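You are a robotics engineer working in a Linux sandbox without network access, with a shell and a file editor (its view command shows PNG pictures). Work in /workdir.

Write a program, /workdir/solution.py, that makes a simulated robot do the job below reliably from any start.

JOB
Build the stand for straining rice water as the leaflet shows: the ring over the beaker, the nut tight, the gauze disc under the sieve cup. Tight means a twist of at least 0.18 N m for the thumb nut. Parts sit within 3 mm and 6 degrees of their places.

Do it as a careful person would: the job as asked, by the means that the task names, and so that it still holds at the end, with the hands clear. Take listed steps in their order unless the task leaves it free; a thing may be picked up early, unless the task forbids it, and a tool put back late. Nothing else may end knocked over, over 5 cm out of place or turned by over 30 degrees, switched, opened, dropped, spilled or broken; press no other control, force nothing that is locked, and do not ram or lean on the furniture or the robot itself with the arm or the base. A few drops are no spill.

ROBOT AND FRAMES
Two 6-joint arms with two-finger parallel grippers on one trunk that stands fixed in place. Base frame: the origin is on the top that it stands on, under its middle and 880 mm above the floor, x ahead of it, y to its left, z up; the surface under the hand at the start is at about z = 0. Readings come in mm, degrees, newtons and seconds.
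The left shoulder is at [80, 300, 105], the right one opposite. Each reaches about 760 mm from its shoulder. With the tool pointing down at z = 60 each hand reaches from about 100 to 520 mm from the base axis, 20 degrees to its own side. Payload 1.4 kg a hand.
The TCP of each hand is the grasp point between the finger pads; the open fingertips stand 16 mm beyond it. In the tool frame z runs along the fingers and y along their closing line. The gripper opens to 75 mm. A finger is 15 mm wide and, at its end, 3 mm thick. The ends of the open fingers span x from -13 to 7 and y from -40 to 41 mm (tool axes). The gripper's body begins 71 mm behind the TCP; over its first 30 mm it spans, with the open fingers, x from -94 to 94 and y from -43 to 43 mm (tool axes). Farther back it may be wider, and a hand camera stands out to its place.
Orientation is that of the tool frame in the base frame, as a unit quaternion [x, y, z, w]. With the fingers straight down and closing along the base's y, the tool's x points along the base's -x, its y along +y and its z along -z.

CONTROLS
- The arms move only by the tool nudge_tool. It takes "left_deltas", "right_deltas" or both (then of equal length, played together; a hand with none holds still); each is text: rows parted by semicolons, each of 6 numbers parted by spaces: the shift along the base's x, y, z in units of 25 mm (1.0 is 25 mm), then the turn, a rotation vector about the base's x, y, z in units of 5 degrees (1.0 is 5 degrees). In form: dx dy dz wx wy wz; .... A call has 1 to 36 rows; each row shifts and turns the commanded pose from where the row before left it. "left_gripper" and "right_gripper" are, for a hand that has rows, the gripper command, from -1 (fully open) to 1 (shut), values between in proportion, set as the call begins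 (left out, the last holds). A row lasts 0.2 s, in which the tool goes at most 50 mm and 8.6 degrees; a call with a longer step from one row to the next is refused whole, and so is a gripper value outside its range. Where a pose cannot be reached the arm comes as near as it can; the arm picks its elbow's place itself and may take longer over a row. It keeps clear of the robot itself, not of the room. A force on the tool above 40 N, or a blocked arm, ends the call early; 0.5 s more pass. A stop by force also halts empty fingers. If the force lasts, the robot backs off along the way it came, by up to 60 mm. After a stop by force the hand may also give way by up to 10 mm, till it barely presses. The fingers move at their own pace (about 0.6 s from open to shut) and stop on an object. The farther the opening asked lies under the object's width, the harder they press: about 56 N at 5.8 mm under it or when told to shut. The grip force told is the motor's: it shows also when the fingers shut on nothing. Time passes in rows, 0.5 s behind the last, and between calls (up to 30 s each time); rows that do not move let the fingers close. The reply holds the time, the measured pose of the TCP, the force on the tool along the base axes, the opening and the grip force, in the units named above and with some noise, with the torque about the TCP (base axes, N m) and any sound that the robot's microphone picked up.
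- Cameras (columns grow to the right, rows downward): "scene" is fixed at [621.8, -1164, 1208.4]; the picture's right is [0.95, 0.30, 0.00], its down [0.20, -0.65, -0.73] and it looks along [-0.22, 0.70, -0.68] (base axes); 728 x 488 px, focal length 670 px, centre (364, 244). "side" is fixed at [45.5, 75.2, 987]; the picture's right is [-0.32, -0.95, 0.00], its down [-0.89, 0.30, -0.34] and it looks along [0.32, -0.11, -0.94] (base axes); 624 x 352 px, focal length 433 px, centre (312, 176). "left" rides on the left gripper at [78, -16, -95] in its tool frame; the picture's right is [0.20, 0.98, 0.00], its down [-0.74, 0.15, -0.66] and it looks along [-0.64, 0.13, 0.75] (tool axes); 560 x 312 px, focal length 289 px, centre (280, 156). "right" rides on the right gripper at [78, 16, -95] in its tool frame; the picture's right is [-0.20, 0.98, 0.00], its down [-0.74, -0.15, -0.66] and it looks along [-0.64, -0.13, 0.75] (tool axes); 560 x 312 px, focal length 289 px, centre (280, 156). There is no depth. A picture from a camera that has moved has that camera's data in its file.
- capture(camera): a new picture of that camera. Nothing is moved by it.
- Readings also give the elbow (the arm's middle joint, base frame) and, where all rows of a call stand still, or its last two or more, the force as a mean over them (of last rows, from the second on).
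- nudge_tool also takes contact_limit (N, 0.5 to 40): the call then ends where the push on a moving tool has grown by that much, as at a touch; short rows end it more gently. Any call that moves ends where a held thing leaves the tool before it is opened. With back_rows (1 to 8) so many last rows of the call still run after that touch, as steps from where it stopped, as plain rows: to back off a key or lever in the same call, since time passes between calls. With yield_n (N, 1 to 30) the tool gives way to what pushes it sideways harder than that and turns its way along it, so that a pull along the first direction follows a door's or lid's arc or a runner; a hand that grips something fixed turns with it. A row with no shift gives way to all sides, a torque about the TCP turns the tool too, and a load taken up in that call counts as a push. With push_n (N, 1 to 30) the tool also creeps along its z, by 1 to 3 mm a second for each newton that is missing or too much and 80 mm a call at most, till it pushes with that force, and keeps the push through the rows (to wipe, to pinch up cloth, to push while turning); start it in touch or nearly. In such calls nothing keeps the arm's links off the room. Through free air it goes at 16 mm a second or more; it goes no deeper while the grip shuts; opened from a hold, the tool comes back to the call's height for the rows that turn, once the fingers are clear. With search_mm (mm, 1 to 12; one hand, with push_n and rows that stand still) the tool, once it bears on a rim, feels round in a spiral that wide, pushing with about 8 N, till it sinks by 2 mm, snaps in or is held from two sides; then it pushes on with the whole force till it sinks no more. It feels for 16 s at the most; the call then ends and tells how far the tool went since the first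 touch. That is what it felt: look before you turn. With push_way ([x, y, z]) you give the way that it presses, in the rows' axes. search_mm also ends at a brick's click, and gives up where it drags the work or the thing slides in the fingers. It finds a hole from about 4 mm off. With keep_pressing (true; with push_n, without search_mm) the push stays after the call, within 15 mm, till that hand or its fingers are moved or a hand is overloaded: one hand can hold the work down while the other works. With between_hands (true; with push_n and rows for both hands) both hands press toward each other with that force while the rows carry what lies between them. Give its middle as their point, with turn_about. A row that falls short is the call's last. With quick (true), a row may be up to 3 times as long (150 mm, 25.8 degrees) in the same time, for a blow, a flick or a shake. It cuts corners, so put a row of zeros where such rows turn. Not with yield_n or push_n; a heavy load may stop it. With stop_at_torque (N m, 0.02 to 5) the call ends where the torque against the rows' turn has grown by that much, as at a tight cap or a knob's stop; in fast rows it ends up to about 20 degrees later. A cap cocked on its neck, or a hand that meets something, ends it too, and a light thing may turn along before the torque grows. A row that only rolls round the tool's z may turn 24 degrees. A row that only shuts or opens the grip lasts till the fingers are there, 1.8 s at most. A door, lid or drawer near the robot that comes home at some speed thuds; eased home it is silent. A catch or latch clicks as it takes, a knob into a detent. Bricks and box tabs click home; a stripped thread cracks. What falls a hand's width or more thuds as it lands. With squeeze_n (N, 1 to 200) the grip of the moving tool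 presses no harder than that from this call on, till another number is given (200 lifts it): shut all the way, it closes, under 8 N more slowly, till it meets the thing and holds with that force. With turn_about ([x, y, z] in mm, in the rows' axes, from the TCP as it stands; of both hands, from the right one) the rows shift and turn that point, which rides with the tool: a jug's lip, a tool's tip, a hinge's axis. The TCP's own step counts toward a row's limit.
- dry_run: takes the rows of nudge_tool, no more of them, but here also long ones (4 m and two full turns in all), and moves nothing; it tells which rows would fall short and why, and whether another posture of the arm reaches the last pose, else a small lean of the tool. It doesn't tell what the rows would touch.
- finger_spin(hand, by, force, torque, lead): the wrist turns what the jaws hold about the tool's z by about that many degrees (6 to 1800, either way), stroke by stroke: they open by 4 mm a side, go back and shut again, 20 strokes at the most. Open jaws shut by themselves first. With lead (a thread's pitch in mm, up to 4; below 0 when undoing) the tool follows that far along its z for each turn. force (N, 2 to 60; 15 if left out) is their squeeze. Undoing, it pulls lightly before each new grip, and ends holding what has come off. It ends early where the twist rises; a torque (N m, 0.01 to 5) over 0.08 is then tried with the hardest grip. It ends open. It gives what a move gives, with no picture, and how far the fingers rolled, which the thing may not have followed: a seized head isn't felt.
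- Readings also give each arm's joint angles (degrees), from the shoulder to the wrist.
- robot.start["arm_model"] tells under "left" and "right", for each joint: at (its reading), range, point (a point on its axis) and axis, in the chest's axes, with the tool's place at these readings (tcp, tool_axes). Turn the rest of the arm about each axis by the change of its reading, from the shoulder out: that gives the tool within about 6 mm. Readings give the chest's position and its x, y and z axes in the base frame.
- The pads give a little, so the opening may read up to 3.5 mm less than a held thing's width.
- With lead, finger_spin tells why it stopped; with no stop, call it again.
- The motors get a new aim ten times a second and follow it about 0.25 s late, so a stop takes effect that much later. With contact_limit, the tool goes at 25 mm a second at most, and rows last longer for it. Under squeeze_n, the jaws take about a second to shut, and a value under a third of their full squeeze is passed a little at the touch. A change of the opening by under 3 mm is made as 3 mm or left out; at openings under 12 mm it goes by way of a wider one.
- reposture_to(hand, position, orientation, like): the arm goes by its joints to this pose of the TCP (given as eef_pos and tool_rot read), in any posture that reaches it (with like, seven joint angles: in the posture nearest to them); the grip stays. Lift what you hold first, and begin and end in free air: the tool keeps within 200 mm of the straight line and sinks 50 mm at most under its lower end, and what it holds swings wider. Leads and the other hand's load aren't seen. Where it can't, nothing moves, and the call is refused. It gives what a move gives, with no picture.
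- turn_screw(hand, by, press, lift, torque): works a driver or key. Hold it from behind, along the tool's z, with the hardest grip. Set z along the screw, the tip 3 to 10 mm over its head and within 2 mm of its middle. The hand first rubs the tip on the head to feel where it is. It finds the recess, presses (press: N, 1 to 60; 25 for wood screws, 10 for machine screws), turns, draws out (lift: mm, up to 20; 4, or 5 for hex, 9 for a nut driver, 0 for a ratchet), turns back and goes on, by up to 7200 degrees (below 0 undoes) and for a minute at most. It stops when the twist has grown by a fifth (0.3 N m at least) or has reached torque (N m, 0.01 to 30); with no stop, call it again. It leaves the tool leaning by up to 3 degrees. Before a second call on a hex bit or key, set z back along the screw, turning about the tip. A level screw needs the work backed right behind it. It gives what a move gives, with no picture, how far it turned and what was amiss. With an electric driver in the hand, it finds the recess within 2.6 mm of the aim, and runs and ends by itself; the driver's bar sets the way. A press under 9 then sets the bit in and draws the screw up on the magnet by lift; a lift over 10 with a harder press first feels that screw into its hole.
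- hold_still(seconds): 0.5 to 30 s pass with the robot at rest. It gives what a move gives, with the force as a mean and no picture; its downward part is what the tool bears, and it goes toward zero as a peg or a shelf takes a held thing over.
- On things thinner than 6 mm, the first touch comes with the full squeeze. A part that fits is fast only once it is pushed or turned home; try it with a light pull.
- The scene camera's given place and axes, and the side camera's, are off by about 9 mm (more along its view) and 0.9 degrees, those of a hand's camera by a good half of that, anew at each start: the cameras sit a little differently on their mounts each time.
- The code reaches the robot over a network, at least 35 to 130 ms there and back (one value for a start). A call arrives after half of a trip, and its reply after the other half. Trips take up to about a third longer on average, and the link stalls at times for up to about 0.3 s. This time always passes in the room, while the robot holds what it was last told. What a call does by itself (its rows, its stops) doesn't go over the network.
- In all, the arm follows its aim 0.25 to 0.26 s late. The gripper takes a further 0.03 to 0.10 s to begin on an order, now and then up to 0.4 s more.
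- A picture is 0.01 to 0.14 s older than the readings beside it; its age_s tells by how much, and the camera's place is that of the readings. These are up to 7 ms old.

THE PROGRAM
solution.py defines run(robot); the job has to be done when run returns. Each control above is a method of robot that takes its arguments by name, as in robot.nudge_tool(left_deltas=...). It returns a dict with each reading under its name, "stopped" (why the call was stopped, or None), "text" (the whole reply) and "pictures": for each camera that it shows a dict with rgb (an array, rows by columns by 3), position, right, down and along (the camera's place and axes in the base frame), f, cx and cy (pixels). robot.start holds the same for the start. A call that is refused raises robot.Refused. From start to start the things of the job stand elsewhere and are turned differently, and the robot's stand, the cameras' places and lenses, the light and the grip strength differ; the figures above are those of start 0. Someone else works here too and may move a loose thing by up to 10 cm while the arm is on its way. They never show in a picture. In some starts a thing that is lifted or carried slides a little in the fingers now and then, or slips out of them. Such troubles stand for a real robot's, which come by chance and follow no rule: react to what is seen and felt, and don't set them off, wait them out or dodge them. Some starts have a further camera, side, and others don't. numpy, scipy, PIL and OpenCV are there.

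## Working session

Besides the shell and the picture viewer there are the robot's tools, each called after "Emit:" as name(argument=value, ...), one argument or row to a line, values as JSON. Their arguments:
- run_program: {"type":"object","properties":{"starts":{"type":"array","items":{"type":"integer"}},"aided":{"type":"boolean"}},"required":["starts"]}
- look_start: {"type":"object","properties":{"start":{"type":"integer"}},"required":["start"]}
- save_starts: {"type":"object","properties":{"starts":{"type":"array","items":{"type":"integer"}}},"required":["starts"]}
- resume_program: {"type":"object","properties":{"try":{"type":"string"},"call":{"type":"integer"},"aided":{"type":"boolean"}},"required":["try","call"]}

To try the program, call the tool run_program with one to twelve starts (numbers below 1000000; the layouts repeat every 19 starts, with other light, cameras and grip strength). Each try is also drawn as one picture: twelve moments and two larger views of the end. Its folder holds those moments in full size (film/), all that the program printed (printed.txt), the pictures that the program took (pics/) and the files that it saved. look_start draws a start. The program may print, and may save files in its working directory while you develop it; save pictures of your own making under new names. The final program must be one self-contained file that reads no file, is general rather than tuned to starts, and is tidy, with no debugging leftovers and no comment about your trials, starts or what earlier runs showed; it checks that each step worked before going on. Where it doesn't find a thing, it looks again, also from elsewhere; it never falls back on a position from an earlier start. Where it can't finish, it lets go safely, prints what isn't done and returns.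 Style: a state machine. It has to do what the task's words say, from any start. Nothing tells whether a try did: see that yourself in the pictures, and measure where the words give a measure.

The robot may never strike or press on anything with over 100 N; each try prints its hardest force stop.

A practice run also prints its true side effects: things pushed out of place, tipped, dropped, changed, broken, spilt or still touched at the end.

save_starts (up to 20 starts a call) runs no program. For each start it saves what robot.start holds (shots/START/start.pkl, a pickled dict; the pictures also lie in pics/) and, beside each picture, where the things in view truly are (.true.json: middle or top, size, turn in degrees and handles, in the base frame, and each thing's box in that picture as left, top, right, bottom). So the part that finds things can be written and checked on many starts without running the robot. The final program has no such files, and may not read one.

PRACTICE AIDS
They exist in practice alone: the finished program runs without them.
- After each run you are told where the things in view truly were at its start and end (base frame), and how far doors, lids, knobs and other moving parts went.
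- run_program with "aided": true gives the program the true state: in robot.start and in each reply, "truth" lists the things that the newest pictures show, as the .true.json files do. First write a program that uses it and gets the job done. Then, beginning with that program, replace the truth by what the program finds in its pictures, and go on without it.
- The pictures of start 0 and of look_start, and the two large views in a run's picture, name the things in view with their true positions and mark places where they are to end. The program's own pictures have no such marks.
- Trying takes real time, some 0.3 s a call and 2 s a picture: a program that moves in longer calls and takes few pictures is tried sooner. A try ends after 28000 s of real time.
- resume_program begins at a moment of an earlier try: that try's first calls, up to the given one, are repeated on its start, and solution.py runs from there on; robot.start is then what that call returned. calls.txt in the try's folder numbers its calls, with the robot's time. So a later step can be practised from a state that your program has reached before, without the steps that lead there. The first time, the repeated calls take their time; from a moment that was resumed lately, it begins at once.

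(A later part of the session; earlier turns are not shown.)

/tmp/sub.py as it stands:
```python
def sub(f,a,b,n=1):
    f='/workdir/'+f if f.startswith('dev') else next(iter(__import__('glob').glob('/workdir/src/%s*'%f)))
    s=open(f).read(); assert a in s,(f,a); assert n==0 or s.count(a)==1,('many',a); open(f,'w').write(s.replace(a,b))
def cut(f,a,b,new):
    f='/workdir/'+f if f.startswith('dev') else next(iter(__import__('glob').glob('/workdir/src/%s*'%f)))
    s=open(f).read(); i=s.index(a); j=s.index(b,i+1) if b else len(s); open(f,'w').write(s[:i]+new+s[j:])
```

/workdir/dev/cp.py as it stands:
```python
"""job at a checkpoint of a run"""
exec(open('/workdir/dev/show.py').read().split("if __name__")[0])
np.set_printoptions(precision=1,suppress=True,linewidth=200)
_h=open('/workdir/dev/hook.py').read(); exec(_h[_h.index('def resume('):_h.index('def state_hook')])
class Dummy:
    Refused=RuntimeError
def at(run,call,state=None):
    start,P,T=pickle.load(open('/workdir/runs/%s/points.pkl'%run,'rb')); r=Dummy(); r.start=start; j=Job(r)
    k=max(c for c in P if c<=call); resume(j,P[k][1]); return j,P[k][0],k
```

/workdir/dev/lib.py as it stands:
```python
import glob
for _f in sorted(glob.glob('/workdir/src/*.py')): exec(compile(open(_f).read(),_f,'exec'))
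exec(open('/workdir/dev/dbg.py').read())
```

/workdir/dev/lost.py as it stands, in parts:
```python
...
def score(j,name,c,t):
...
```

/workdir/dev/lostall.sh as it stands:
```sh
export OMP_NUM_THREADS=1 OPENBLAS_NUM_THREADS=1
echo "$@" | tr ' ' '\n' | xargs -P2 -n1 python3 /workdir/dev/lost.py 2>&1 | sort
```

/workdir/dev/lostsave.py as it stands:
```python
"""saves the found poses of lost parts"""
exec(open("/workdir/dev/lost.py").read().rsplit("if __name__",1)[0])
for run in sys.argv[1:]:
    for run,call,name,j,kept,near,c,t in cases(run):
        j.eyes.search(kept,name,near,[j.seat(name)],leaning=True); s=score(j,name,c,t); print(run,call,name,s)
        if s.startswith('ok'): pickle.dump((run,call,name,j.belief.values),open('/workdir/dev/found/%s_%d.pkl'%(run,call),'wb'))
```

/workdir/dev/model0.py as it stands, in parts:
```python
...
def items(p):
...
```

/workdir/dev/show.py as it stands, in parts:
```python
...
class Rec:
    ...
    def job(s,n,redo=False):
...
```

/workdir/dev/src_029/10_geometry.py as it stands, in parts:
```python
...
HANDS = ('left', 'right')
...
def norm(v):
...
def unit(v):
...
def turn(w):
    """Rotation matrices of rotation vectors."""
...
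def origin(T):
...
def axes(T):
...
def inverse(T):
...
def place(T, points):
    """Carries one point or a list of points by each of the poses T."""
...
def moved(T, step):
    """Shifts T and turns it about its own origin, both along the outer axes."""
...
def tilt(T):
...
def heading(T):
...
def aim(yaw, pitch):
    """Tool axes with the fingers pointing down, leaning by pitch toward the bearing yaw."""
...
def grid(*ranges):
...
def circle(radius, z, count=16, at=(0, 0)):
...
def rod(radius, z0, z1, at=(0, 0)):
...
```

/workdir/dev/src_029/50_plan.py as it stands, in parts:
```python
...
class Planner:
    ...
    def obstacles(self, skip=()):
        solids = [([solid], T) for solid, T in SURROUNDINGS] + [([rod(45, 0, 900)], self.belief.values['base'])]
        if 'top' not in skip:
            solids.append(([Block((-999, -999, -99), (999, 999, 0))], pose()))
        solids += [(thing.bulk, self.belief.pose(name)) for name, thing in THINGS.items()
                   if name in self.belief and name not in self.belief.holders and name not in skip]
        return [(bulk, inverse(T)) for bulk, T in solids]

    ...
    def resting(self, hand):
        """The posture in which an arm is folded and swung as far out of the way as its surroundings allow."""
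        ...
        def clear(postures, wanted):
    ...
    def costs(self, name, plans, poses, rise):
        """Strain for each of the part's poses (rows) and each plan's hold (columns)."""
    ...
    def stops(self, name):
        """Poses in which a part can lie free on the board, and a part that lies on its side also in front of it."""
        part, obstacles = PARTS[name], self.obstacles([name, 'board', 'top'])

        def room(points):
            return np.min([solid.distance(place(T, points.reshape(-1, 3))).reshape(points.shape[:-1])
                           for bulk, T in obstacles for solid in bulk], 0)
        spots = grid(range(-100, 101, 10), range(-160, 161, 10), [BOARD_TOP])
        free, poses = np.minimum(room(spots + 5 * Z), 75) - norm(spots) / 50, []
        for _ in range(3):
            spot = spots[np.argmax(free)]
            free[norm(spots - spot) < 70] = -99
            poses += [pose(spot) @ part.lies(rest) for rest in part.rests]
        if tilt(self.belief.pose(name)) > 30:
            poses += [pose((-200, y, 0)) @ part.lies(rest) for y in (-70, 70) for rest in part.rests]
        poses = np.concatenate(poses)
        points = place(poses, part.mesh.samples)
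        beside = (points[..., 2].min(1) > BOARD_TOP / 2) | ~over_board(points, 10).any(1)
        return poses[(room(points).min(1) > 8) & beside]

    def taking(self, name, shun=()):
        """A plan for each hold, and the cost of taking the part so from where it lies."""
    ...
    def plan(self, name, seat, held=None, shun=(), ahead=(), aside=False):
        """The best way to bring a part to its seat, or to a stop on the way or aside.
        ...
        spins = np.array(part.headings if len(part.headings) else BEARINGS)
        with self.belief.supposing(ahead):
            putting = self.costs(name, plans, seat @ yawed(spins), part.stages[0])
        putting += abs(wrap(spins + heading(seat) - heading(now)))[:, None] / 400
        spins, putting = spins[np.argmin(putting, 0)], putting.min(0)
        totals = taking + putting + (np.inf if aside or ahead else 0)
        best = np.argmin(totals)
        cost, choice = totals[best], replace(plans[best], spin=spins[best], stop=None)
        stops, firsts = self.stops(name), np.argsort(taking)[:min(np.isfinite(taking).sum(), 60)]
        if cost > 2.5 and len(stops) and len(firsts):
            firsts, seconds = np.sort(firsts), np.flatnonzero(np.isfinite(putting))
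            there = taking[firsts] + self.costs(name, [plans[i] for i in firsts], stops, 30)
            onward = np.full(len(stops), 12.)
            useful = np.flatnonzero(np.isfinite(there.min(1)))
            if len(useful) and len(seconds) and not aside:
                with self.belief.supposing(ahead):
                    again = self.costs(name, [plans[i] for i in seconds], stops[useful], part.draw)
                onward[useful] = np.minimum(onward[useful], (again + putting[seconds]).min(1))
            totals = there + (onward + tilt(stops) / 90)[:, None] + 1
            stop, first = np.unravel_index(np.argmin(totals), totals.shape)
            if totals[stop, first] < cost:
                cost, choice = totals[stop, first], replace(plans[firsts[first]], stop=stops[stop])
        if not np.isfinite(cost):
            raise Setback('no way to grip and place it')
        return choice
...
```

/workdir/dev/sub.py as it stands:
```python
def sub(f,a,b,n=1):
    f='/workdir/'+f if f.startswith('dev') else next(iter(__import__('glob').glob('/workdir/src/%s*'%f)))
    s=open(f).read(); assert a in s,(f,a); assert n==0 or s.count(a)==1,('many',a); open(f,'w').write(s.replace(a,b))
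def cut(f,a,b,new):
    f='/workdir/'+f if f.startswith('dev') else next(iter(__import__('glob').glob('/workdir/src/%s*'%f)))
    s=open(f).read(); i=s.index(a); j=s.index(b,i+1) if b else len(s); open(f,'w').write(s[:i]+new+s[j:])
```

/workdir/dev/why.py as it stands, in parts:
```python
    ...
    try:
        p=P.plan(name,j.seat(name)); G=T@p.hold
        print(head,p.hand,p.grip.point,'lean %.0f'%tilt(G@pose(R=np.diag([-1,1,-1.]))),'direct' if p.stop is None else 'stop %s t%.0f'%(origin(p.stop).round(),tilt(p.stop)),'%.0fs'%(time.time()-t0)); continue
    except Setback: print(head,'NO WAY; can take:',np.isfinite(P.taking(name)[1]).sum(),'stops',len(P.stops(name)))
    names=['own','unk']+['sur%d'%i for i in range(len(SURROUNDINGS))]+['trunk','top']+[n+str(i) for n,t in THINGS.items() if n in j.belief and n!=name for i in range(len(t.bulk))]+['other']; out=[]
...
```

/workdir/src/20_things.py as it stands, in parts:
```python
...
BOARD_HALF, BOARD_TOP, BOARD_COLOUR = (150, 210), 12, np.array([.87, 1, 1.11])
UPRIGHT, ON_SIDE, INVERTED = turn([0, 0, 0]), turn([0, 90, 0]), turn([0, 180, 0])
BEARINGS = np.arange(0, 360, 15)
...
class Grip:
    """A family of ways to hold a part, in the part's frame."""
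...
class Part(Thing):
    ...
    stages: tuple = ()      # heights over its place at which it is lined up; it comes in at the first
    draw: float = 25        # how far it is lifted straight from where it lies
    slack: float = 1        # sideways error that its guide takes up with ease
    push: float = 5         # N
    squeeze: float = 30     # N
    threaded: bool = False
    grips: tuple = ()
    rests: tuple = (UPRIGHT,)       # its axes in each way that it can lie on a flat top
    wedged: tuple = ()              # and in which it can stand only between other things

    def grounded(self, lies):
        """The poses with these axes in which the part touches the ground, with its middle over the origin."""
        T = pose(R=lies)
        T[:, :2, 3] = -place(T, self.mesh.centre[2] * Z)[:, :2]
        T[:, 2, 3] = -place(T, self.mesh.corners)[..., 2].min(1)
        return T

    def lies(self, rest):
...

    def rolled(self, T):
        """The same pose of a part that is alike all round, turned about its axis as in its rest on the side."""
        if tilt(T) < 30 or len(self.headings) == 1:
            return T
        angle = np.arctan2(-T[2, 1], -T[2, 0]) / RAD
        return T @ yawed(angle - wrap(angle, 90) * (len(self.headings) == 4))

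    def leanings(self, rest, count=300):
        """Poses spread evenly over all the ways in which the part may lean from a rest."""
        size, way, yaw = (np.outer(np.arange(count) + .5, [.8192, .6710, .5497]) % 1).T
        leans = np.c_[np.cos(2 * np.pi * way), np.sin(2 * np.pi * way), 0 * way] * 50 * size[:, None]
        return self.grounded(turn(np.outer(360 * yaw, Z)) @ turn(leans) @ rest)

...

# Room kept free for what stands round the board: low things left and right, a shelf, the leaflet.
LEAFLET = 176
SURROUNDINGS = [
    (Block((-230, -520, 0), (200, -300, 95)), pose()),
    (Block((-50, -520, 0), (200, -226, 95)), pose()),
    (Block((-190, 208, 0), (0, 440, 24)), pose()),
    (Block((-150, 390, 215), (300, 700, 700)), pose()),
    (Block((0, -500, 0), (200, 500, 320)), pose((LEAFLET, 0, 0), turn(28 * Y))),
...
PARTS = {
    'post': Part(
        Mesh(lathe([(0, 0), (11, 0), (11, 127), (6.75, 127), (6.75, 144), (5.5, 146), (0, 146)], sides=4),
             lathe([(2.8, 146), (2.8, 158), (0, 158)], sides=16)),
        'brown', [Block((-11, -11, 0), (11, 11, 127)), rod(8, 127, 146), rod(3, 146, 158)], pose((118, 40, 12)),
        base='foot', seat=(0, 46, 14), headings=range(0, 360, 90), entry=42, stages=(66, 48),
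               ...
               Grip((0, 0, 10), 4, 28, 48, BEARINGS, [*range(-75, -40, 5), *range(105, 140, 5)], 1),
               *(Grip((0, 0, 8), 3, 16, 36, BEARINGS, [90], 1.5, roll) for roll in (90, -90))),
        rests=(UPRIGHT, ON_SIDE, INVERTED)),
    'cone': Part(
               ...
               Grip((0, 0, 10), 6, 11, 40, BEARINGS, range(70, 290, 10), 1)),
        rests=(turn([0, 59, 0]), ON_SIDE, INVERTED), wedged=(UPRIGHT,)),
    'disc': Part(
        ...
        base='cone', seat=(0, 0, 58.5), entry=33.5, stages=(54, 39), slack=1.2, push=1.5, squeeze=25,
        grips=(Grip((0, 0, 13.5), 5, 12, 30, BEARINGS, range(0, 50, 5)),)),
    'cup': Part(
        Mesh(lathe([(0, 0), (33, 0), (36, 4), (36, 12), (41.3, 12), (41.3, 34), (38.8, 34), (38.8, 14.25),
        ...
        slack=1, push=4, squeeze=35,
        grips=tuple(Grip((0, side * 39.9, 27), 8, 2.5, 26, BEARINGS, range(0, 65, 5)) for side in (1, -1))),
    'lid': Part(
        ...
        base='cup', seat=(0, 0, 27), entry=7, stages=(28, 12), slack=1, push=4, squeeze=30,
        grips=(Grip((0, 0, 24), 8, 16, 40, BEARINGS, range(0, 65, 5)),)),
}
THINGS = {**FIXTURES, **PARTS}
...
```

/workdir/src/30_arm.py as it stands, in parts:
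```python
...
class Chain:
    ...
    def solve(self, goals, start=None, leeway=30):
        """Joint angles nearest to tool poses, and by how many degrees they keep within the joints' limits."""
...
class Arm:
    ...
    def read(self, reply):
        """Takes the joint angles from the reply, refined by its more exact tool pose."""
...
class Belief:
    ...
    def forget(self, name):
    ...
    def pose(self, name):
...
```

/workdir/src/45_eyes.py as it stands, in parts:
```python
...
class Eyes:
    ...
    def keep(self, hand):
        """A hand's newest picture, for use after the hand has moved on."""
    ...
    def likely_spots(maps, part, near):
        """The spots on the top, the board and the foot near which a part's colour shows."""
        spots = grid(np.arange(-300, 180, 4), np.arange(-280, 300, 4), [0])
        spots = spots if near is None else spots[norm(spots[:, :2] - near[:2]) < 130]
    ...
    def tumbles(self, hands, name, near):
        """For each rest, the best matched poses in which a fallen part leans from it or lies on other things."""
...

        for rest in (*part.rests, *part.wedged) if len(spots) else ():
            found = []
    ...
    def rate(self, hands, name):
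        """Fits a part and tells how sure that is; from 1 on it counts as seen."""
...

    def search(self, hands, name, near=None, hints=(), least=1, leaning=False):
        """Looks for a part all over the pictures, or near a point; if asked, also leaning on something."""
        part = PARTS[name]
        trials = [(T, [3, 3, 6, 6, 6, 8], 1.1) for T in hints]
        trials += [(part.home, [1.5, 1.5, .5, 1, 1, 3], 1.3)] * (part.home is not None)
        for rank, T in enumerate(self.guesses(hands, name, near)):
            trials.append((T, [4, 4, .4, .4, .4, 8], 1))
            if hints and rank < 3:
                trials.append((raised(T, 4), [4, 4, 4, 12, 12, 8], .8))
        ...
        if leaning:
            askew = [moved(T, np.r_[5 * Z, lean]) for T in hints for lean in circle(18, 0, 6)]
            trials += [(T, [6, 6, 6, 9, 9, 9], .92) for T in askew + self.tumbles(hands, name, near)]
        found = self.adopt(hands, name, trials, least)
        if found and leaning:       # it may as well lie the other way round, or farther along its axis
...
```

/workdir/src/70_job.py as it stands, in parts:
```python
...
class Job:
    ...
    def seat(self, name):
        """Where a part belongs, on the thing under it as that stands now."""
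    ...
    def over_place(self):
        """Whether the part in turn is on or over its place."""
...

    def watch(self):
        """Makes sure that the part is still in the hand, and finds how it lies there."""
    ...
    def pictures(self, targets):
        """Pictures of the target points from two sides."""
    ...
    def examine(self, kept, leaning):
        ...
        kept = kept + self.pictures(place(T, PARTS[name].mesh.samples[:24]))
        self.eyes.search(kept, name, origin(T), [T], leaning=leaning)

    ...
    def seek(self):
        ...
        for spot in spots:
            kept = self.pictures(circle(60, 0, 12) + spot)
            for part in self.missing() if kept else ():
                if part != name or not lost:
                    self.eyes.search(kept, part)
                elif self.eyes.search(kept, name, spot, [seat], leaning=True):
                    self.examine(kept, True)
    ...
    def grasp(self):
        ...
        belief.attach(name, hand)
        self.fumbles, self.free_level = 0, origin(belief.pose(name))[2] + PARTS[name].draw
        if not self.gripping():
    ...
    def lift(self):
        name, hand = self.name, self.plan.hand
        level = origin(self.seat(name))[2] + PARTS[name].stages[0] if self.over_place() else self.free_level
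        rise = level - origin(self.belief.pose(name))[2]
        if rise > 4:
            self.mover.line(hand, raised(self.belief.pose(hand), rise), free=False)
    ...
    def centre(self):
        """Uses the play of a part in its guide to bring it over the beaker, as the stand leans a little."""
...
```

```bash
cd /workdir; cat > /tmp/nat.py <<'EOF'
import glob,re,pickle,numpy as np
TN={'post':'square post','cone':'filter cone','lid':'sieve lid','nut':'thumb nut','disc':'gauze disc','ring':'ring arm','cup':'sieve cup','beaker':'measuring beaker'}
for d in sorted(glob.glob('/workdir/runs/0[123][0-9]_*')):
    try: L=open(d+'/log.txt').read().splitlines()
    except: continue
    C=None
    for l in L:
        m=re.match(r"\s*(\d+) == (\w+) \['(\w+)",l)
        if m:
            name=m[3]
            if m[2]=='lift': g=int(m[1])
        if 'left the tool' in l:
            C=C or pickle.load(open(d+'/calls.pkl','rb'))[0]; i=int(l.split()[0]); h='left' if 'left_deltas' in C[i][1] else 'right'
            tr=[x for c in C[i:i+60] if isinstance(c[2],dict) and c[2].get('truth') for x in (c[2]['truth']['things'] if isinstance(c[2]['truth'],dict) else c[2]['truth']) if x['name']==TN[name]]
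            p0=np.array(C[g][2][h+'_eef_pos']); p1=np.array(C[i][2][h+'_eef_pos'])
            print(d.split('/')[-1],name,re.search(r'row \d+',l)[0],'of',len(C[i][1][h+'_deltas'].split(';')),'hand moved',(p1-p0).round(),'lands',(np.array(tr[0]['centre'])-p0).round()[:2] if tr else None,'tilt',tr[0]['tilt'] if tr else None)
EOF
python3 /tmp/nat.py
```

```text
012_start25 nut row 1 of 1 hand moved [ 278.  243. -167.] lands [277. 239.] tilt 0
014_start25 nut row 5 of 14 hand moved [-9. 27. -7.] lands [10.  3.] tilt 1
019_start2 disc row 9 of 27 hand moved [-30.  20. 136.] lands [-40.  38.] tilt 0
020_start18 nut row 7 of 7 hand moved [ 0.  0. 28.] lands [22.  6.] tilt 180
023_start18 nut row 14 of 36 hand moved [-27. -70.  80.] lands [-34. -42.] tilt 25
024_start9 disc row 18 of 26 hand moved [  2. -91. 250.] lands [-25. -29.] tilt 0
026_start37 beaker row 29 of 30 hand moved [ 151. -196.   47.] lands [  63. -148.] tilt 66
027_start2 disc row 13 of 27 hand moved [ 11. -56. 298.] lands [ 24. -28.] tilt 0
027_start2 lid row 7 of 26 hand moved [ 23. -10.  83.] lands [18. -4.] tilt 0
027_start22 disc row 9 of 36 hand moved [ 18.  40. 119.] lands [19. 24.] tilt 0
027_start9 ring row 15 of 30 hand moved [ 54.  23. 152.] lands [39. 41.] tilt 7
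030_start51 nut row 6 of 22 hand moved [ 16.  18. 101.] lands [12. 10.] tilt 0
030_start51 nut row 7 of 7 hand moved [ 1.  1. 29.] lands [6. 3.] tilt 0
030_start51 nut row 16 of 21 hand moved [-85.  82. 198.] lands [ 44. -36.] tilt 180
```

```bash
cd /workdir; export OMP_NUM_THREADS=1 OPENBLAS_NUM_THREADS=1; ./L 030_start52 520 560 140 | grep "look\|search"| head -8; ./L 030_start53 690 750 140 | grep "look\|search" | head -14; ./L 030_start51 250 300 140 | grep "look\|search\|plan"
```

```text
528 look r None None | fix=0.52
533 look l None None | fix=0.57
533 search disc True [51.5 13.2 107.3 -0.2 34.9 0.5] TRUE [20 -28 187] t69 y-118.0 err [36.6 41.2 -72.3] t35 | disc=0.36(1.2) disc=0.22(0.7)
536 look l None None | fix=0.46
540 look r None None | fix=0.47
540 search disc False | disc=0.16(0.5) disc=0.24(0.8) disc=0.19(0.6) disc=0.23(0.8) disc=0.18(0.6) disc=0.16(0.5)
543 look r None None | fix=0.48
548 look r None None | fix=0.49
698 look r None None | fix=0.48
703 look l None None | fix=0.55
703 search disc True [57.4 34 167.7 23.5 25.4 -83.3] TRUE [22 -7 207] t1 y-121.0 err [35.7 36.3 -31.6] t32 | disc=0.38(1.3) disc=0.18(0.6) d
706 look l None None | fix=0.44
711 look r None None | fix=0.52
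711 search disc False | disc=0.27(0.0) disc=0.29(1.0) disc=0.29(1.0) disc=0.24(0.8) disc=0.28(0.9) disc=0.26(0.9)
714 look r None None | fix=0.53
718 look l None None | fix=0.51
718 search disc True [56.1 -2 123.6 15.1 33.7 -46.7] TRUE [22 -7 207] t1 y-121.0 err [37.6 1 -76.1] t36 | disc=0.20(0.7) disc=0.19(0.0) disc
723 look r None None | fix=0.53
728 look l None None | fix=0.50
728 search disc False | disc=0.28(0.9) disc=0.30(1.0) disc=0.22(0.7) disc=0.20(0.7) disc=0.24(0.8) disc=0.13(0.4)
733 look r None None | fix=0.50
738 look l None None | fix=0.49 cup=0.50
260 look l None None | fix=0.50
265 look r None None | fix=0.54
265 search nut False | nut=0.17(0.6) nut=0.16(0.5) nut=0.16(0.5) nut=0.11(0.3) nut=0.11(0.4) nut=0.11(0.4)
270 look l None None | fix=0.52 cup=0.63 cup=0.61
275 look r None None | fix=0.55
275 search nut False | nut=0.07(0.0) nut=0.10(0.0) nut=0.08(0.0) nut=0.08(0.0) nut=0.08(0.0) nut=0.08(0.0)
280 look l None None | fix=0.51
285 look l None None | fix=0.52 cup=0.48
285 search nut True [166.4 -75.7 16.3 3.8 -13.9 28.5] TRUE [177 -107 8] t180 y93.0 err [-12.3 30.4 16] t14 | nut=0.36(1.2) nut=0.40(1.3) nut
290 look r None None | fix=0.36 fix=0.37
295 look r None None | fix=0.37 fix=0.37
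295 search nut True [177.3 -107.7 16.5 -11.2 177 0.3] TRUE [177 -107 8] t180 y93.0 err [0.6 -0.6 0.5] t177 | nut=0.59(2.0) nut=0.60(2.0) nut
298 look r None None | fix=0.47
```

```bash
cd /workdir; python3 - <<'EOF'
import json,glob,numpy as np
for s in range(19):
    t={}
    for k in (s,s+19):
      for f in glob.glob('shots/%d/pics/*.true.json'%k): t.update({x['name']:x for x in json.load(open(f))['things']})
    b=np.array(t['strainer parts board']['centre'])*[1,1,0]
    l=t.get('strainer leaflet')
    print(s, l and (np.array(l['centre'])-b, l['size'], l['yaw']), 'nut',np.array(t['thumb nut']['centre'])-b if 'thumb nut' in t else None)
EOF
python3 dev/show.py 030_start51 295 030_start52 2>/dev/null; cp v/a.png v/b1.png;  python3 dev/show.py 030_start52 528 533; cp v/a.png v/b2.png; python3 dev/show.py 030_start53 698 703; cp v/a.png v/b3.png; python3 -c "
import cv2,numpy as np
a=[cv2.imread('v/b%d.png'%i) for i in (1,2,3)]; a[0]=np.hstack([a[0],0*a[0]])[:,:a[1].shape[1]]; cv2.imwrite('v/a.png',cv2.resize(np.vstack(a),None,fx=.85,fy=.85,interpolation=cv2.INTER_AREA))"
```

```text
0 None nut [ 141. -128.   20.]
1 None nut [ 142. -122.   20.]
2 (array([281., -25., 133.]), [420.0, 193.0, 265.0], -91.0) nut [ 145. -100.   20.]
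3 None nut [ -7. 209.  20.]
4 None nut [148. -99.  20.]
5 None nut [140. -89.  20.]
6 (array([279.,  90., 133.]), [420.0, 193.0, 265.0], -92.0) nut [139. -54.  20.]
7 (array([296., 104., 133.]), [420.0, 193.0, 265.0], -88.0) nut [ 125. -132.   20.]
8 None nut [147. -82.  20.]
9 (array([288.,   5., 133.]), [420.0, 193.0, 265.0], -92.0) nut [125. -73.  20.]
10 None nut [111. -73.  20.]
11 None nut [108.  -9.  20.]
12 None nut [ 148. -120.   20.]
13 (array([293.,  26., 133.]), [420.0, 193.0, 265.0], -89.0) nut [128. -71.  20.]
14 (array([282.,  50., 133.]), [420.0, 193.0, 265.0], -89.0) nut [141. -71.  20.]
15 None nut [116.  -6.  20.]
16 (array([271., -55., 133.]), [420.0, 193.0, 265.0], -91.0) nut [99. -2. 20.]
17 None nut [134. -81.  20.]
18 None nut [161. -11.  14.]
```

View /workdir/v/a.png

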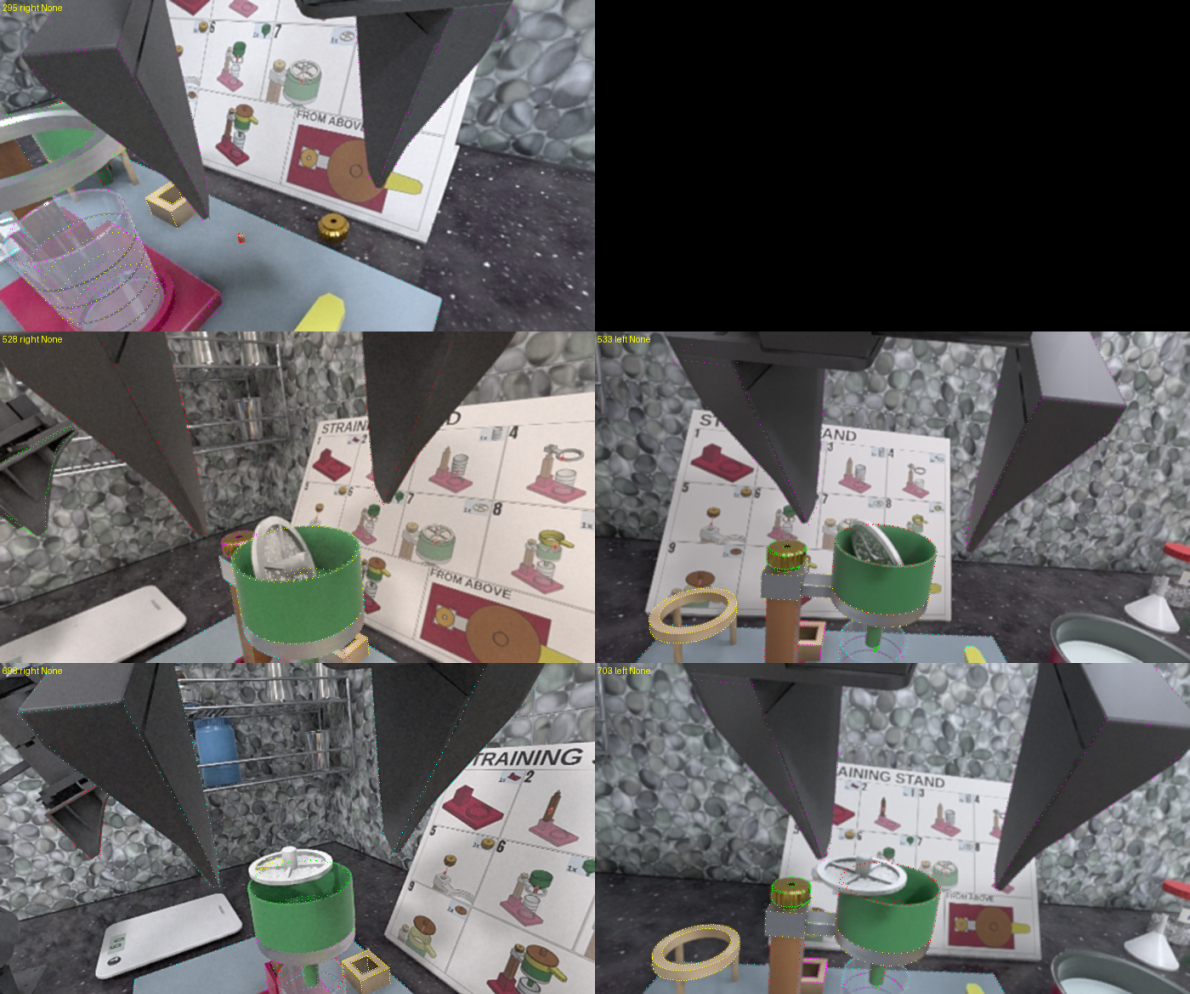

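```bash
cd /workdir; cat > /tmp/e5.py <<'EOF'
exec(open('/workdir/dev/sub.py').read())
sub('20','''    def leanings(self, rest, count=300):''','''    def mishaps(self):
        """Poses in which a part that falls on its place may be caught there: askew in its guide, or on top of that."""
        leans = np.vstack([circle(lean, 0, count) for lean, count in ((15, 6), (33, 10), (51, 14), (69, 18))])
        perches = np.vstack([circle(11, self.entry, 6), circle(22, self.entry, 12)])
        return np.concatenate([self.grounded(turn(leans)), pose(perches)])

    def leanings(self, rest, count=300):''')
sub('45','''    def search(self, hands, name, near=None, hints=(), least=1, leaning=False):
        """Looks for a part all over the pictures, or near a point; if asked, also leaning on something."""
        part = PARTS[name]
        trials = [(T, [3, 3, 6, 6, 6, 8], 1.1) for T in hints]
''','''    def search(self, hands, name, near=None, hints=(), least=1, leaning=False):
        """Looks for a part all over the pictures, or near a point; if asked, also leaning on something.

        Hints are poses to try as well, the likeliest first.
        """
        part = PARTS[name]
        trials = [(T, [3, 3, 6, 6, 6, 8], 1.1) for T in hints[:1]] + [(T, [5, 5, 5, 7, 7, 8], .95) for T in hints[1:]]
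''')
sub('45','''            askew = [moved(T, np.r_[5 * Z, lean]) for T in hints for lean in circle(18, 0, 6)]
            trials += [(T, [6, 6, 6, 9, 9, 9], .92) for T in askew + self.tumbles(hands, name, near)]
''','''            trials += [(T, [6, 6, 6, 9, 9, 9], .92) for T in self.tumbles(hands, name, near)]
''')
sub('45','np.arange(-300, 180, 4)','np.arange(-300, 192, 4)')
sub('70','''            kept = self.pictures(circle(60, 0, 12) + spot)
''','''            kept = self.pictures(circle(60, 0, 12) + spot)
            hints = [seat, *seat @ PARTS[name].mishaps()] if norm(spot - origin(seat)) < 60 else [seat]
''')
sub('70','self.eyes.search(kept, name, spot, [seat], leaning=True)','self.eyes.search(kept, name, spot, hints, leaning=True)')
sub('70','''        self.eyes.search(kept, name, origin(T), [T], leaning=leaning)''','''        askew = [moved(T, np.r_[0, 0, 0, lean]) for lean in circle(18, 0, 6) if leaning]
        self.eyes.search(kept, name, origin(T), [T, *askew], leaning=leaning)''')
sub('70','''        level = origin(self.seat(name))[2] + PARTS[name].stages[0] if self.over_place() else self.free_level
        rise = level - origin(self.belief.pose(name))[2]
''','''        offset = origin(self.belief.pose(name)) - origin(self.seat(name))
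        guided = norm(offset[:2]) < 40 and offset[2] > -6
        rise = (origin(self.seat(name))[2] + PARTS[name].stages[0] if guided else self.free_level) - self.underside()
''')
sub('70','''        self.fumbles, self.free_level = 0, origin(belief.pose(name))[2] + PARTS[name].draw''','''        self.fumbles, self.free_level = 0, self.underside() + PARTS[name].draw''')
sub('70','''    def watch(self):''','''    def underside(self):
        return place(self.belief.pose(self.name), PARTS[self.name].mesh.corners)[:, 2].min()

    def watch(self):''')
sub('20','''        grips=(Grip((0, 0, 13.5), 5, 12, 30, BEARINGS, range(0, 50, 5)),)),''','''        grips=(Grip((0, 0, 13.5), 5, 12, 30, BEARINGS, range(0, 50, 5)),
               Grip((0, 0, 13.5), 4, 12, 24, BEARINGS, [*range(-50, 0, 10), 55, 65, 75], 1))),''')
sub('20','''        grips=(Grip((0, 0, 24), 8, 16, 40, BEARINGS, range(0, 65, 5)),)),''','''        grips=(Grip((0, 0, 24), 8, 16, 40, BEARINGS, range(0, 65, 5)),
               Grip((0, 0, 25), 6, 16, 32, BEARINGS, [*range(-50, 0, 10), 70, 80], 1))),''')
sub('20','''# Room kept free for what stands round the board: low things left and right, a shelf, the leaflet.
LEAFLET = 176
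''','''# Room kept free for what stands round the board: low things left and right, a shelf, and last the leaflet.
LEAFLET = 176       # its foot stands no nearer than this
''')
sub('50','''        solids = [([solid], T) for solid, T in SURROUNDINGS] + [([rod(45, 0, 900)], self.belief.values['base'])]
''','''        *solids, (leaflet, T) = [([solid], T) for solid, T in SURROUNDINGS]
        depths = [place(inverse(T) @ self.belief.pose(name), part.mesh.corners)[:, 0].max()
                  for name, part in PARTS.items() if name in self.belief]      # it stands behind all the parts
        solids += [(leaflet, T @ pose(min(max([0, *depths]), 22) * X)), ([rod(45, 0, 900)], self.belief.values['base'])]
''')
EOF
python3 /tmp/e5.py; python3 build.py; export OMP_NUM_THREADS=1 OPENBLAS_NUM_THREADS=1
cat > dev/lost2.py <<'EOF'
"""lost2.py RUN NAME CALL...: searches for a lost part in the looks at these calls, as seek does at the seat; saves it"""
exec(open("/workdir/dev/lost.py").read().rsplit("if __name__",1)[0])
run,name,*calls=sys.argv[1:]; R=Rec(run); kept=[]
for c in calls:
    n=R.at(int(c)); j=R.job(n)
    if name in j.belief: j.belief.forget(name)
    kept.append(j.eyes.keep(n['hands'][0]))
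t=n['truth'][TN[name]]; B=np.array(n['truth']['strainer parts board']['centre'])*[1,1,0]; c=np.array(t['centre'])-B; seat=j.seat(name); t0=time.time()
j.eyes.search(kept,name,c,[seat,*seat@PARTS[name].mishaps()] if norm(c-origin(seat))<70 else [seat],leaning=True)
print(run,name,c,t['tilt'],score(j,name,c,t['tilt']),name in j.belief and (place(j.belief.pose(name),PARTS[name].mesh.centre),j.eyes.rate(kept,name)),'%.0fs'%(time.time()-t0))
if name in j.belief: pickle.dump((run,int(calls[0]),name,j.belief.values),open('/workdir/dev/found/%s_%s.pkl'%(run,calls[0]),'wb'))
EOF
(python3 dev/lost2.py 030_start52 disc 528 533 & python3 dev/lost2.py 030_start53 disc 698 703; wait); python3 dev/lost2.py 030_start51 nut 285 290 295; for r in 51 52 53; do python3 dev/why.py 030_start$r; done
```

```text
2470 lines
030_start52 disc [ 20. -28. 187.] 69 ok  e1 t69 (array([ 20.2, -29.2, 186.6]), np.float64(1.657586157001238)) 10s
030_start53 disc [ 22.  -7. 207.] 1 ok  e1 t1 (array([ 23.1,  -6.9, 207.7]), np.float64(1.8287854072211782)) 11s
030_start51 nut [ 177. -107.    8.] 180 ok  e1 t177 (array([ 177.7, -107.6,    8.4]), np.float64(2.07523840104024)) 12s
030_start51 nut [ 178. -108.    8.] axis [ 0.1  0.  -1. ]:[-0.1 -0. ] NO WAY; can take: 0 stops 130
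    right (0, 0, 10) 0 [ 0.4 -0.6 -0.7] 19.0 [('ring2', -16), ('board0', -14), ('top', -12)]
    right (0, 0, 10) 0 [ 0.4 -0.7 -0.6] 17.0 [('ring2', -25), ('unk', -22), ('top', -22)]
    right (0, 0, 10) 0 [ 0.4 -0.7 -0.6] 15.0 [('ring2', -39), ('ring1', -35), ('unk', -31)]
    right (0, 0, 10) 0 [ 0.5 -0.5 -0.7] 17.0 [('ring2', -43), ('ring1', -25), ('post0', -17)]
030_start52 disc [ 20. -29. 187.] axis [ 0.5 -0.8  0.4]:[-0.9 -0. ] right (0, 0, 13.5) lean 57 direct 1s
030_start53 disc [ 23.  -7. 208.] axis [ 0. -0.  1.]:[-0.  0.] left (0, 0, 13.5) lean 34 direct 1s
```

```bash
cd /workdir; cat > /tmp/e6.py <<'EOF'
exec(open('/workdir/dev/sub.py').read())
sub('20','''               *(Grip((0, 0, 8), 3, 16, 36, BEARINGS, [90], 1.5, roll)''','''               Grip((0, 0, 8.5), 3, 28, 44, BEARINGS, range(-160, -110, 10), 1),
               *(Grip((0, 0, 8), 3, 16, 36, BEARINGS, [90], 1.5, roll)''')
EOF
python3 /tmp/e6.py; python3 build.py; export OMP_NUM_THREADS=1 OPENBLAS_NUM_THREADS=1; python3 dev/why.py nut; cat dev/cp.py | head -20
```

```text
2471 lines
030_start51 nut [ 178. -108.    8.] axis [ 0.1  0.  -1. ]:[-0.1 -0. ] right (0, 0, 8.5) lean 23 stop [-100.  120.   28.] t180 1s
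"""job at a checkpoint of a run"""
exec(open('/workdir/dev/show.py').read().split("if __name__")[0])
np.set_printoptions(precision=1,suppress=True,linewidth=200)
_h=open('/workdir/dev/hook.py').read(); exec(_h[_h.index('def resume('):_h.index('def state_hook')])
class Dummy:
    Refused=RuntimeError
def at(run,call,state=None):
    start,P,T=pickle.load(open('/workdir/runs/%s/points.pkl'%run,'rb')); r=Dummy(); r.start=start; j=Job(r)
    k=max(c for c in P if c<=call); resume(j,P[k][1]); return j,P[k][0],k
```

```bash
cd /workdir; cat > /tmp/e7.py <<'EOF'
exec(open('/workdir/dev/sub.py').read())
cut('dev/why.py',"        p=P.plan(name,j.seat(name))","    except Setback: print","""        out=[]
        for _ in range(5):
            T=j.belief.pose(name); p=P.plan(name,j.seat(name)); G=T@p.hold; E=(j.seat(name) if p.stop is None else p.stop)@p.hold; lean=lambda G: tilt(G@pose(R=np.diag([-1,1,-1.])))
            out.append('%s%s %.0f>%.0f %s'%(p.hand[0],p.grip.point[2],lean(G),lean(E),'direct' if p.stop is None else '%s t%.0f'%(origin(p.stop)[:2].round(),tilt(p.stop))))
            if p.stop is None: break
            j.belief.values[name]=p.stop if tilt(p.stop)<5 or len(PARTS[name].rests)>1 else pose(np.r_[origin(p.stop)[:2],12],turn(heading(p.stop)*Z))
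        print(head,' | '.join(out),'%.0fs'%(time.time()-t0)); continue
""")
sub('dev/why.py',"print(head,'NO WAY;","print(head,out,'NO WAY;")
EOF
python3 /tmp/e7.py; export OMP_NUM_THREADS=1 OPENBLAS_NUM_THREADS=1; python3 dev/why.py 2>&1 | cut -c1-220
```

```text
028_start38 post [125.  43.  45.] axis [ 1.  -0.1  0. ]:[-1.  0.] l45 20>20 [-180.    6.] t90 | l70 0>0 [-200.  149.] t90 | l90 20>70 direct 9s
028_start40 beaker [  83. -113.   39.] axis [-0.1 -1.   0. ]:[-1. -0.] r50 3>3 [-63. 151.] t88 | r50 43>45 direct 6s
028_start40 ring [-72. -23.  26.] axis [0.1 0.  1. ]:[-0.1 -0. ] r17.5 28>35 direct 0s
028_start40 post [84. 55. 91.] axis [-0.  0.  1.]:[0. 0.] r100 30>30 direct 1s
028_start43 post [-58.  45.  63.] axis [-1.  -0.  -0.3]:[-1.  0.] r90 55>50 [-200.  -70.] t0 | l100 25>25 direct 7s
028_start45 post [110. 104.  23.] axis [ 1.  -0.1  0. ]:[-1.  0.] r20 21>20 [-200.    9.] t90 | l70 10>10 [-136.  100.] t90 | l70 20>70 direct 5s
028_start50 post [-56.  56.  63.] axis [-1.   0.1 -0.3]:[-1.  -0.1] r45 35>20 [-180.  146.] t90 | l70 30>60 direct 9s
028_start56 post [ 31. 110.  35.] axis [-0.6  0.8 -0. ]:[-1.  0.] l70 32>60 [-80. 110.] t0 | r100 30>30 direct 4s
029_start41 cone [86. -4. 52.] axis [ 0.8 -0.5 -0. ]:[-1.  0.] l10 48>48 [-124.  -88.] t90 | r85 30>42 [-134.   90.] t59 | l84 18>45 direct 24s
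029_start42 cone [81. 51. 77.] axis [-0.3 -0.   1. ]:[-0.2  0.2] l84 60>51 direct 2s
029_start46 cone [-66. -97.  63.] axis [ 0.2  0.1 -1. ]:[-0.2 -0. ] l10 36>71 [-123.   80.] t90 | l84 38>55 direct 3s
029_start47 cone [92. 96. 48.] axis [-0.5 -0.6  0.7]:[-0.8  0. ] l85 44>34 [-138.  110.] t59 | l84 15>50 direct 9s
030_start51 nut [ 178. -108.    8.] axis [ 0.1  0.  -1. ]:[-0.1 -0. ] r8.5 23>20 [-100.  120.] t180 | r8.5 20>20 [-100.  120.] t180 | r8.5 20>20 [-100.  120.] t180 | r8.5 20>20 [-100.  120.] t180 | r8.5 20>20 [-100.  120
030_start52 disc [ 20. -29. 187.] axis [ 0.5 -0.8  0.4]:[-0.9 -0. ] r13.5 57>31 direct 1s
030_start53 disc [ 23.  -7. 208.] axis [ 0. -0.  1.]:[-0.  0.] l13.5 34>35 direct 1s
```

```bash
cd /workdir; cat > /tmp/e8.py <<'EOF'
exec(open('/workdir/dev/sub.py').read())
sub('50','''        stops, firsts = self.stops(name), np.argsort(taking)[:min(np.isfinite(taking).sum(), 60)]
''','''        stops, firsts = self.stops(name), np.argsort(taking)[:np.isfinite(taking).sum()]
        firsts = np.r_[firsts[:40], self.random.permutation(firsts[40:])[:20 if tilt(now) < 30 else 120]]
''')
EOF
python3 /tmp/e8.py; python3 build.py; export OMP_NUM_THREADS=1 OPENBLAS_NUM_THREADS=1; python3 dev/why.py nut 2>&1 | cut -c1-220; sed -n '/^def aim/,/^def [b-z]/p' src/10_geometry.py
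```

```text
2472 lines
030_start51 nut [ 178. -108.    8.] axis [ 0.1  0.  -1. ]:[-0.1 -0. ] r8.5 23>20 [-100.  120.] t180 | r8.5 20>20 [-100.  120.] t180 | r8.5 20>20 [-100.  120.] t180 | r8.5 20>20 [-100.  120.] t180 | r8.5 20>20 [-100.  120
def aim(yaw, pitch):
    """Tool axes with the fingers pointing down, leaning by pitch toward the bearing yaw."""
    return turn(np.multiply.outer(yaw, Z)) @ turn(np.multiply.outer(pitch, -Y)) @ np.diag([-1., 1., -1.])


def grid(*ranges):
```

```bash
cd /workdir; export OMP_NUM_THREADS=1 OPENBLAS_NUM_THREADS=1; cat > /tmp/t1.py <<'EOF'
exec(open('/workdir/dev/cp.py').read())
run,call,name,values=pickle.load(open('/workdir/dev/found/030_start51_285.pkl','rb'))
j,st,k=at(run,call); j.belief.holders.clear(); j.belief.values.update({n:values[n] for n in PARTS if n in values}); P=j.planner
for h in HANDS: j.arms[h].reading=P.resting(h); j.arms[h].width=75
print([ (a.chain.low,a.chain.high) for a in j.arms.values()][0])
j.belief.values['nut']=pose((-100,120,28),INVERTED)
plans,tk=P.taking('nut'); st=P.stops('nut'); side=st[abs(tilt(st)-90)<5]; print(len(st),len(side))
import collections
ok=np.flatnonzero(np.isfinite(tk)); C=P.costs('nut',[plans[i] for i in ok],side,30)
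d=collections.defaultdict(list)
for n,i in enumerate(ok):
    h=plans[i].hold; pitch=np.degrees(np.arctan2(h[2,0],-h[2,2])); d[plans[i].grip.point,plans[i].grip.roll,round(pitch)].append((tk[i],C[:,n].min()))
for k,v in d.items(): v=np.array(v); print(k,len(v),v.min(0))
# which flipped leans can the arms do at all
for lean in (-15,-25,-35,-45,-55,-65,-75):
    out=[]
    for h in HANDS:
        G=pose((-100,120,26),aim(np.arange(0,360,15),lean)); q,m=P.solve(h,G); out.append(list(np.arange(0,360,15)[m>3]))
    print(lean,[[int(x) for x in o] for o in out])
EOF
python3 /tmp/t1.py
```

```text
(array([-148.,  -88.,   30.,  -88.,    2., -118.]), array([173., 118., 132.,  88., 178., 118.]))
130 120
((0, 0, 8.5), 0, 160) 26 [2.5 inf]
((0, 0, 8.5), 0, 150) 17 [2.6 inf]
((0, 0, 8.5), 0, 140) 11 [2.8 inf]
-15 [[0, 15, 30, 45, 60, 195, 210, 225, 240, 255, 270, 285, 300, 315, 330, 345], [0, 15, 120, 135, 150, 165, 300, 315, 330, 345]]
-25 [[0, 15, 30, 45, 60, 195, 210, 225, 240, 255, 270, 285, 300, 315, 330, 345], [135, 150, 165, 300, 315, 330, 345]]
-35 [[0, 15, 30, 45, 195, 210, 225, 240, 255], [150, 165, 300, 315, 330, 345]]
-45 [[15, 30, 45, 195, 210, 225, 240], [150, 165, 300, 315, 330]]
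-55 [[30, 45, 195, 210, 225], [165, 300, 315, 330]]
-65 [[30, 45, 60, 195, 210], [165, 300, 315, 330]]
-75 [[45, 60, 195, 210], [165, 315]]
```

```bash
cd /workdir; cat > /tmp/e9.py <<'EOF'
exec(open('/workdir/dev/sub.py').read())
sub('20','''    wedged: tuple = ()              # and in which it can stand only between other things
''','''    upsets: tuple = ()      # further axes round which it may be found after a fall
    tippings: tuple = ()    # axes from which it falls into the nearest rest when it is let go
''')
sub('20','wedged=(UPRIGHT,)','upsets=(UPRIGHT,)')
sub('45','*part.wedged','*part.upsets')
sub('20','''    def rolled(self, T):''','''    def settled(self, T):
        """The poses into which the part falls when it is let go on the board."""
        changes = tilt(pose(R=self.rests)) - tilt(T)[:, None]
        changes = np.take_along_axis(changes, np.argmin(abs(changes), 1)[:, None], 1)
        spots = place(T, self.mesh.centre[2] * Z)
        spots[:, 2] = place(T, self.mesh.corners)[..., 2].min(1)
        return pose(spots) @ self.grounded(turn(unit(np.cross(Z, T[:, :3, 2])) * changes) @ axes(T))

    def rolled(self, T):''')
sub('20','''               Grip((0, 0, 8.5), 3, 28, 44, BEARINGS, range(-160, -110, 10), 1),
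''','''               Grip((0, 0, 8.5), 3, 28, 44, BEARINGS, [*range(140, 160, 5), *range(200, 230, 5)], 1),
''')
sub('20','rests=(UPRIGHT, ON_SIDE, INVERTED)),','rests=(UPRIGHT, ON_SIDE, INVERTED), tippings=(turn(102 * Y),)),')
sub('20','''               Grip((0, 0, 13.5), 4, 12, 24, BEARINGS, [*range(-50, 0, 10), 55, 65, 75], 1))),''','''               Grip((0, 0, 13.5), 4, 12, 24, BEARINGS, [*range(-50, 0, 10), 55, 65, 75], 1),
               Grip((0, 0, 2.4), 3, 68.8, 75, BEARINGS, [*range(110, 160, 10), *range(210, 260, 10)], 2)),
        upsets=(INVERTED,), tippings=(turn(55 * Y), turn(72 * Y))),''')
sub('20','''        grips=tuple(Grip((0, side * 39.9, 27), 8, 2.5, 26, BEARINGS, range(0, 65, 5)) for side in (1, -1))),''','''        grips=(*(Grip((0, side * 39.9, 27), 8, 2.5, 26, BEARINGS, range(0, 65, 5)) for side in (1, -1)),
               *(Grip((way * 62, 0, 27), 3, 21, 40, [90 - way * 90], range(100, 265, 5), 2) for way in (1, -1))),
        upsets=(INVERTED, ON_SIDE), tippings=(turn(-50 * Y), turn(-70 * Y), turn(-90 * Y))),''')
sub('50','''        spots = grid(range(-100, 101, 10), range(-160, 161, 10), [BOARD_TOP])
''','''        lean = tilt(self.belief.pose(name))
        lies = np.concatenate([part.lies(rest) for rest in part.rests + part.tippings * int(lean > 120)])
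        spots = grid(range(-100, 101, 10), range(-160, 161, 10), [BOARD_TOP])
''')
sub('50','''            poses += [pose(spot) @ part.lies(rest) for rest in part.rests]
        if tilt(self.belief.pose(name)) > 30:
            poses += [pose((-200, y, 0)) @ part.lies(rest) for y in (-70, 70) for rest in part.rests]
''','''            poses.append(pose(spot) @ lies)
        if lean > 30:
            poses += [pose((-200, y, 0)) @ lies for y in (-70, 70)]
''')
sub('50','''again = self.costs(name, [plans[i] for i in seconds], stops[useful], part.draw)''','''again = self.costs(name, [plans[i] for i in seconds], part.settled(stops[useful]), part.draw)''')
sub('dev/why.py',"j.belief.values[name]=p.stop if tilt(p.stop)<5 or len(PARTS[name].rests)>1 else pose(np.r_[origin(p.stop)[:2],12],turn(heading(p.stop)*Z))","j.belief.values[name]=PARTS[name].settled(p.stop[None])[0]")
EOF
python3 /tmp/e9.py; python3 build.py; export OMP_NUM_THREADS=1 OPENBLAS_NUM_THREADS=1; (python3 dev/why.py nut 2>&1 | cut -c1-220 & python3 dev/lostsave.py 030_start49; wait); ./L 030_start53 884 902 120 | grep "look\|search"; python3 dev/why.py cup | cut -c1-220; sed -n '/^def tilt/,/^def [a-s]/p' src/10_geometry.py
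```

```text
2487 lines
030_start51 nut [ 178. -108.    8.] axis [ 0.1  0.  -1. ]:[-0.1 -0. ] r8.5 23>20 [-100.  120.] t180 | l8.5 30>49 [-77. -96.] t102 | r11 20>70 direct 11s
030_start49 501 disc ok  e0 t0
030_start49 550 disc ok  e1 t0
030_start49 652 cup ok  e0 t9
030_start49 695 cup ok  e2 t178
889 look l None None | fix=0.46 cup=0.35 cup=0.35
894 look l None None | fix=0.46 cup=0.37 cup=0.37
894 search disc True [86.6 10.2 31.2 8.4 8.8 -147.9] TRUE [88 11 27] t172 y65.0 err [-2.1 -2 13.1] t9 | disc=0.72(2.4) d
897 look l None None | fix=0.45
901 look l None None | fix=0.45
901 search disc True [87.1 9.2 30.5 9.1 8.6 -149.5] TRUE [88 11 27] t172 y65.0 err [-1.7 -3 12.4] t9 | disc=0.71(2.4) di
030_start49 cup [-71. -82.  31.] axis [ 0.  -0.2  1. ]:[-0.1  0.1] l27 35>35 direct 2s
030_start49 cup [  36. -142.   31.] axis [-0. -0. -1.]:[0. 0.] [] NO WAY; can take: 4 stops 367
    right (62, 0, 27) 0 [-0. -0. -1.] 3.0 [('board0', 6), ('sur1', 7), ('ring2', 7)]
    left (-62, 0, 27) 0 [-0.3 -0.5 -0.8] 4.0 [('board0', 4), ('foot0', 5), ('beaker0', 9)]
    right (62, 0, 27) 0 [ 0.   0.1 -1. ] 12.0 [('sur1', 0), ('board0', 6), ('ring2', 11)]
    left (-62, 0, 27) 0 [-0.4 -0.6 -0.7] 5.0 [('foot0', -2), ('board0', 0), ('peg0', 1)]
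def tilt(T):
    return np.arccos(np.clip(T[..., 2, 2], -1, 1)) / RAD


def heading(T):
```

```bash
cd /workdir; cat > /tmp/e10.py <<'EOF'
exec(open('/workdir/dev/sub.py').read())
sub('20',"tippings=(turn(-50 * Y), turn(-70 * Y), turn(-90 * Y))),","tippings=(turn(-40 * Y), turn(-90 * Y), INVERTED)),")
sub('20',"changes = tilt(pose(R=self.rests)) -","changes = tilt(pose(R=self.rests + self.upsets)) -")
sub('20',"# axes from which it falls into the nearest rest when it is let go","# further axes in which it may be let go, to turn it over by steps")
EOF
python3 /tmp/e10.py; python3 build.py; export OMP_NUM_THREADS=1 OPENBLAS_NUM_THREADS=1; (python3 dev/why.py cup 2>&1 | cut -c1-220 & python3 dev/lost2.py 030_start53 disc 889 894 897 901; wait);  python3 dev/why.py 030_start53 | cut -c1-220; sh dev/lostall.sh 030_start48 030_start49 030_start52 027_start2 027_start22 027_start9 024_start9
```

```text
2487 lines
030_start49 cup [-71. -82.  31.] axis [ 0.  -0.2  1. ]:[-0.1  0.1] l27 35>35 direct 2s
030_start49 cup [  36. -142.   31.] axis [-0. -0. -1.]:[0. 0.] r27 2>0 [  20. -150.] t180 | r27 0>0 [  20. -150.] t180 | r27 0>0 [  20. -150.] t180 | r27 0>0 [  20. -150.] t180 | r27 0>0 [  20. -150.] t180 5s
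030_start53 disc [88. 11. 27.] 172 BAD e13 t9 (array([86.4,  7.5, 39.1]), np.float64(1.7182016598959797)) 14s
030_start53 disc [ 23.  -7. 208.] axis [ 0. -0.  1.]:[-0.  0.] l13.5 34>35 direct 1s
030_start53 disc [86.  8. 39.] axis [-0.1 -0.1  1. ]:[ 0.1 -0.1] [] NO WAY; can take: 0 stops 3
    right (0, 0, 13.5) 0 [-0.3  0.8 -0.6] 13.0 [('sur0', -6), ('cone0', -6), ('board0', -5)]
    right (0, 0, 13.5) 0 [ 0.   0.5 -0.9] 8.0 [('cone0', -10), ('ring2', -10), ('cone1', -7)]
    left (0, 0, 13.5) 0 [-0.1 -0.5 -0.9] 7.0 [('ring2', -13), ('cone2', -13), ('cone0', -12)]
    left (0, 0, 13.5) 0 [ 0.1 -0.  -1. ] 6.0 [('cone0', -14), ('cone1', -12), ('ring2', -11)]
024_start9 478 disc views 1 true [-36. 131.  21.] 0 => ok  e0 t0 3s
027_start2 591 disc views 2 true [ 20. 129.  21.] 0 => ok  e1 t0 8s
027_start2 759 lid views 2 true [-112. -152.   28.] 0 => ok  e1 t0 4s
027_start22 487 disc views 2 true [  0. 161.  21.] 0 => ok  e0 t0 8s
027_start9 133 ring views 1 true [-63.  93.  26.] 7 => NONE 2s
030_start48 453 disc views 2 true [-21. 158.  21.] 0 => ok  e0 t0 7s
030_start48 502 disc views 2 true [-57. 153.  21.] 0 => ok  e1 t0 8s
030_start48 600 cup views 2 true [  78. -121.   29.] 0 => ok  e1 t0 12s
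030_start48 639 cup views 2 true [  73. -150.   29.] 0 => ok  e1 t0 10s
030_start48 770 lid views 2 true [ 16. -35. 232.] 8 => ok  e1 t8 2s
030_start48 815 lid views 2 true [ 16. -34. 232.] 7 => ok  e1 t7 2s
030_start49 501 disc views 2 true [ 63. 111.  21.] 0 => ok  e0 t0 7s
030_start49 550 disc views 2 true [ 41. 123.  21.] 0 => ok  e1 t0 6s
030_start49 652 cup views 2 true [-71. -82.  31.] 9 => ok  e0 t9 15s
030_start49 695 cup views 2 true [  36. -142.   29.] 180 => ok  e2 t178 9s
030_start52 466 disc views 2 true [ -1. 150.  21.] 0 => ok  e1 t0 8s
030_start52 519 disc views 2 true [ 20. -28. 187.] 69 => BAD e91 t35 3s
```

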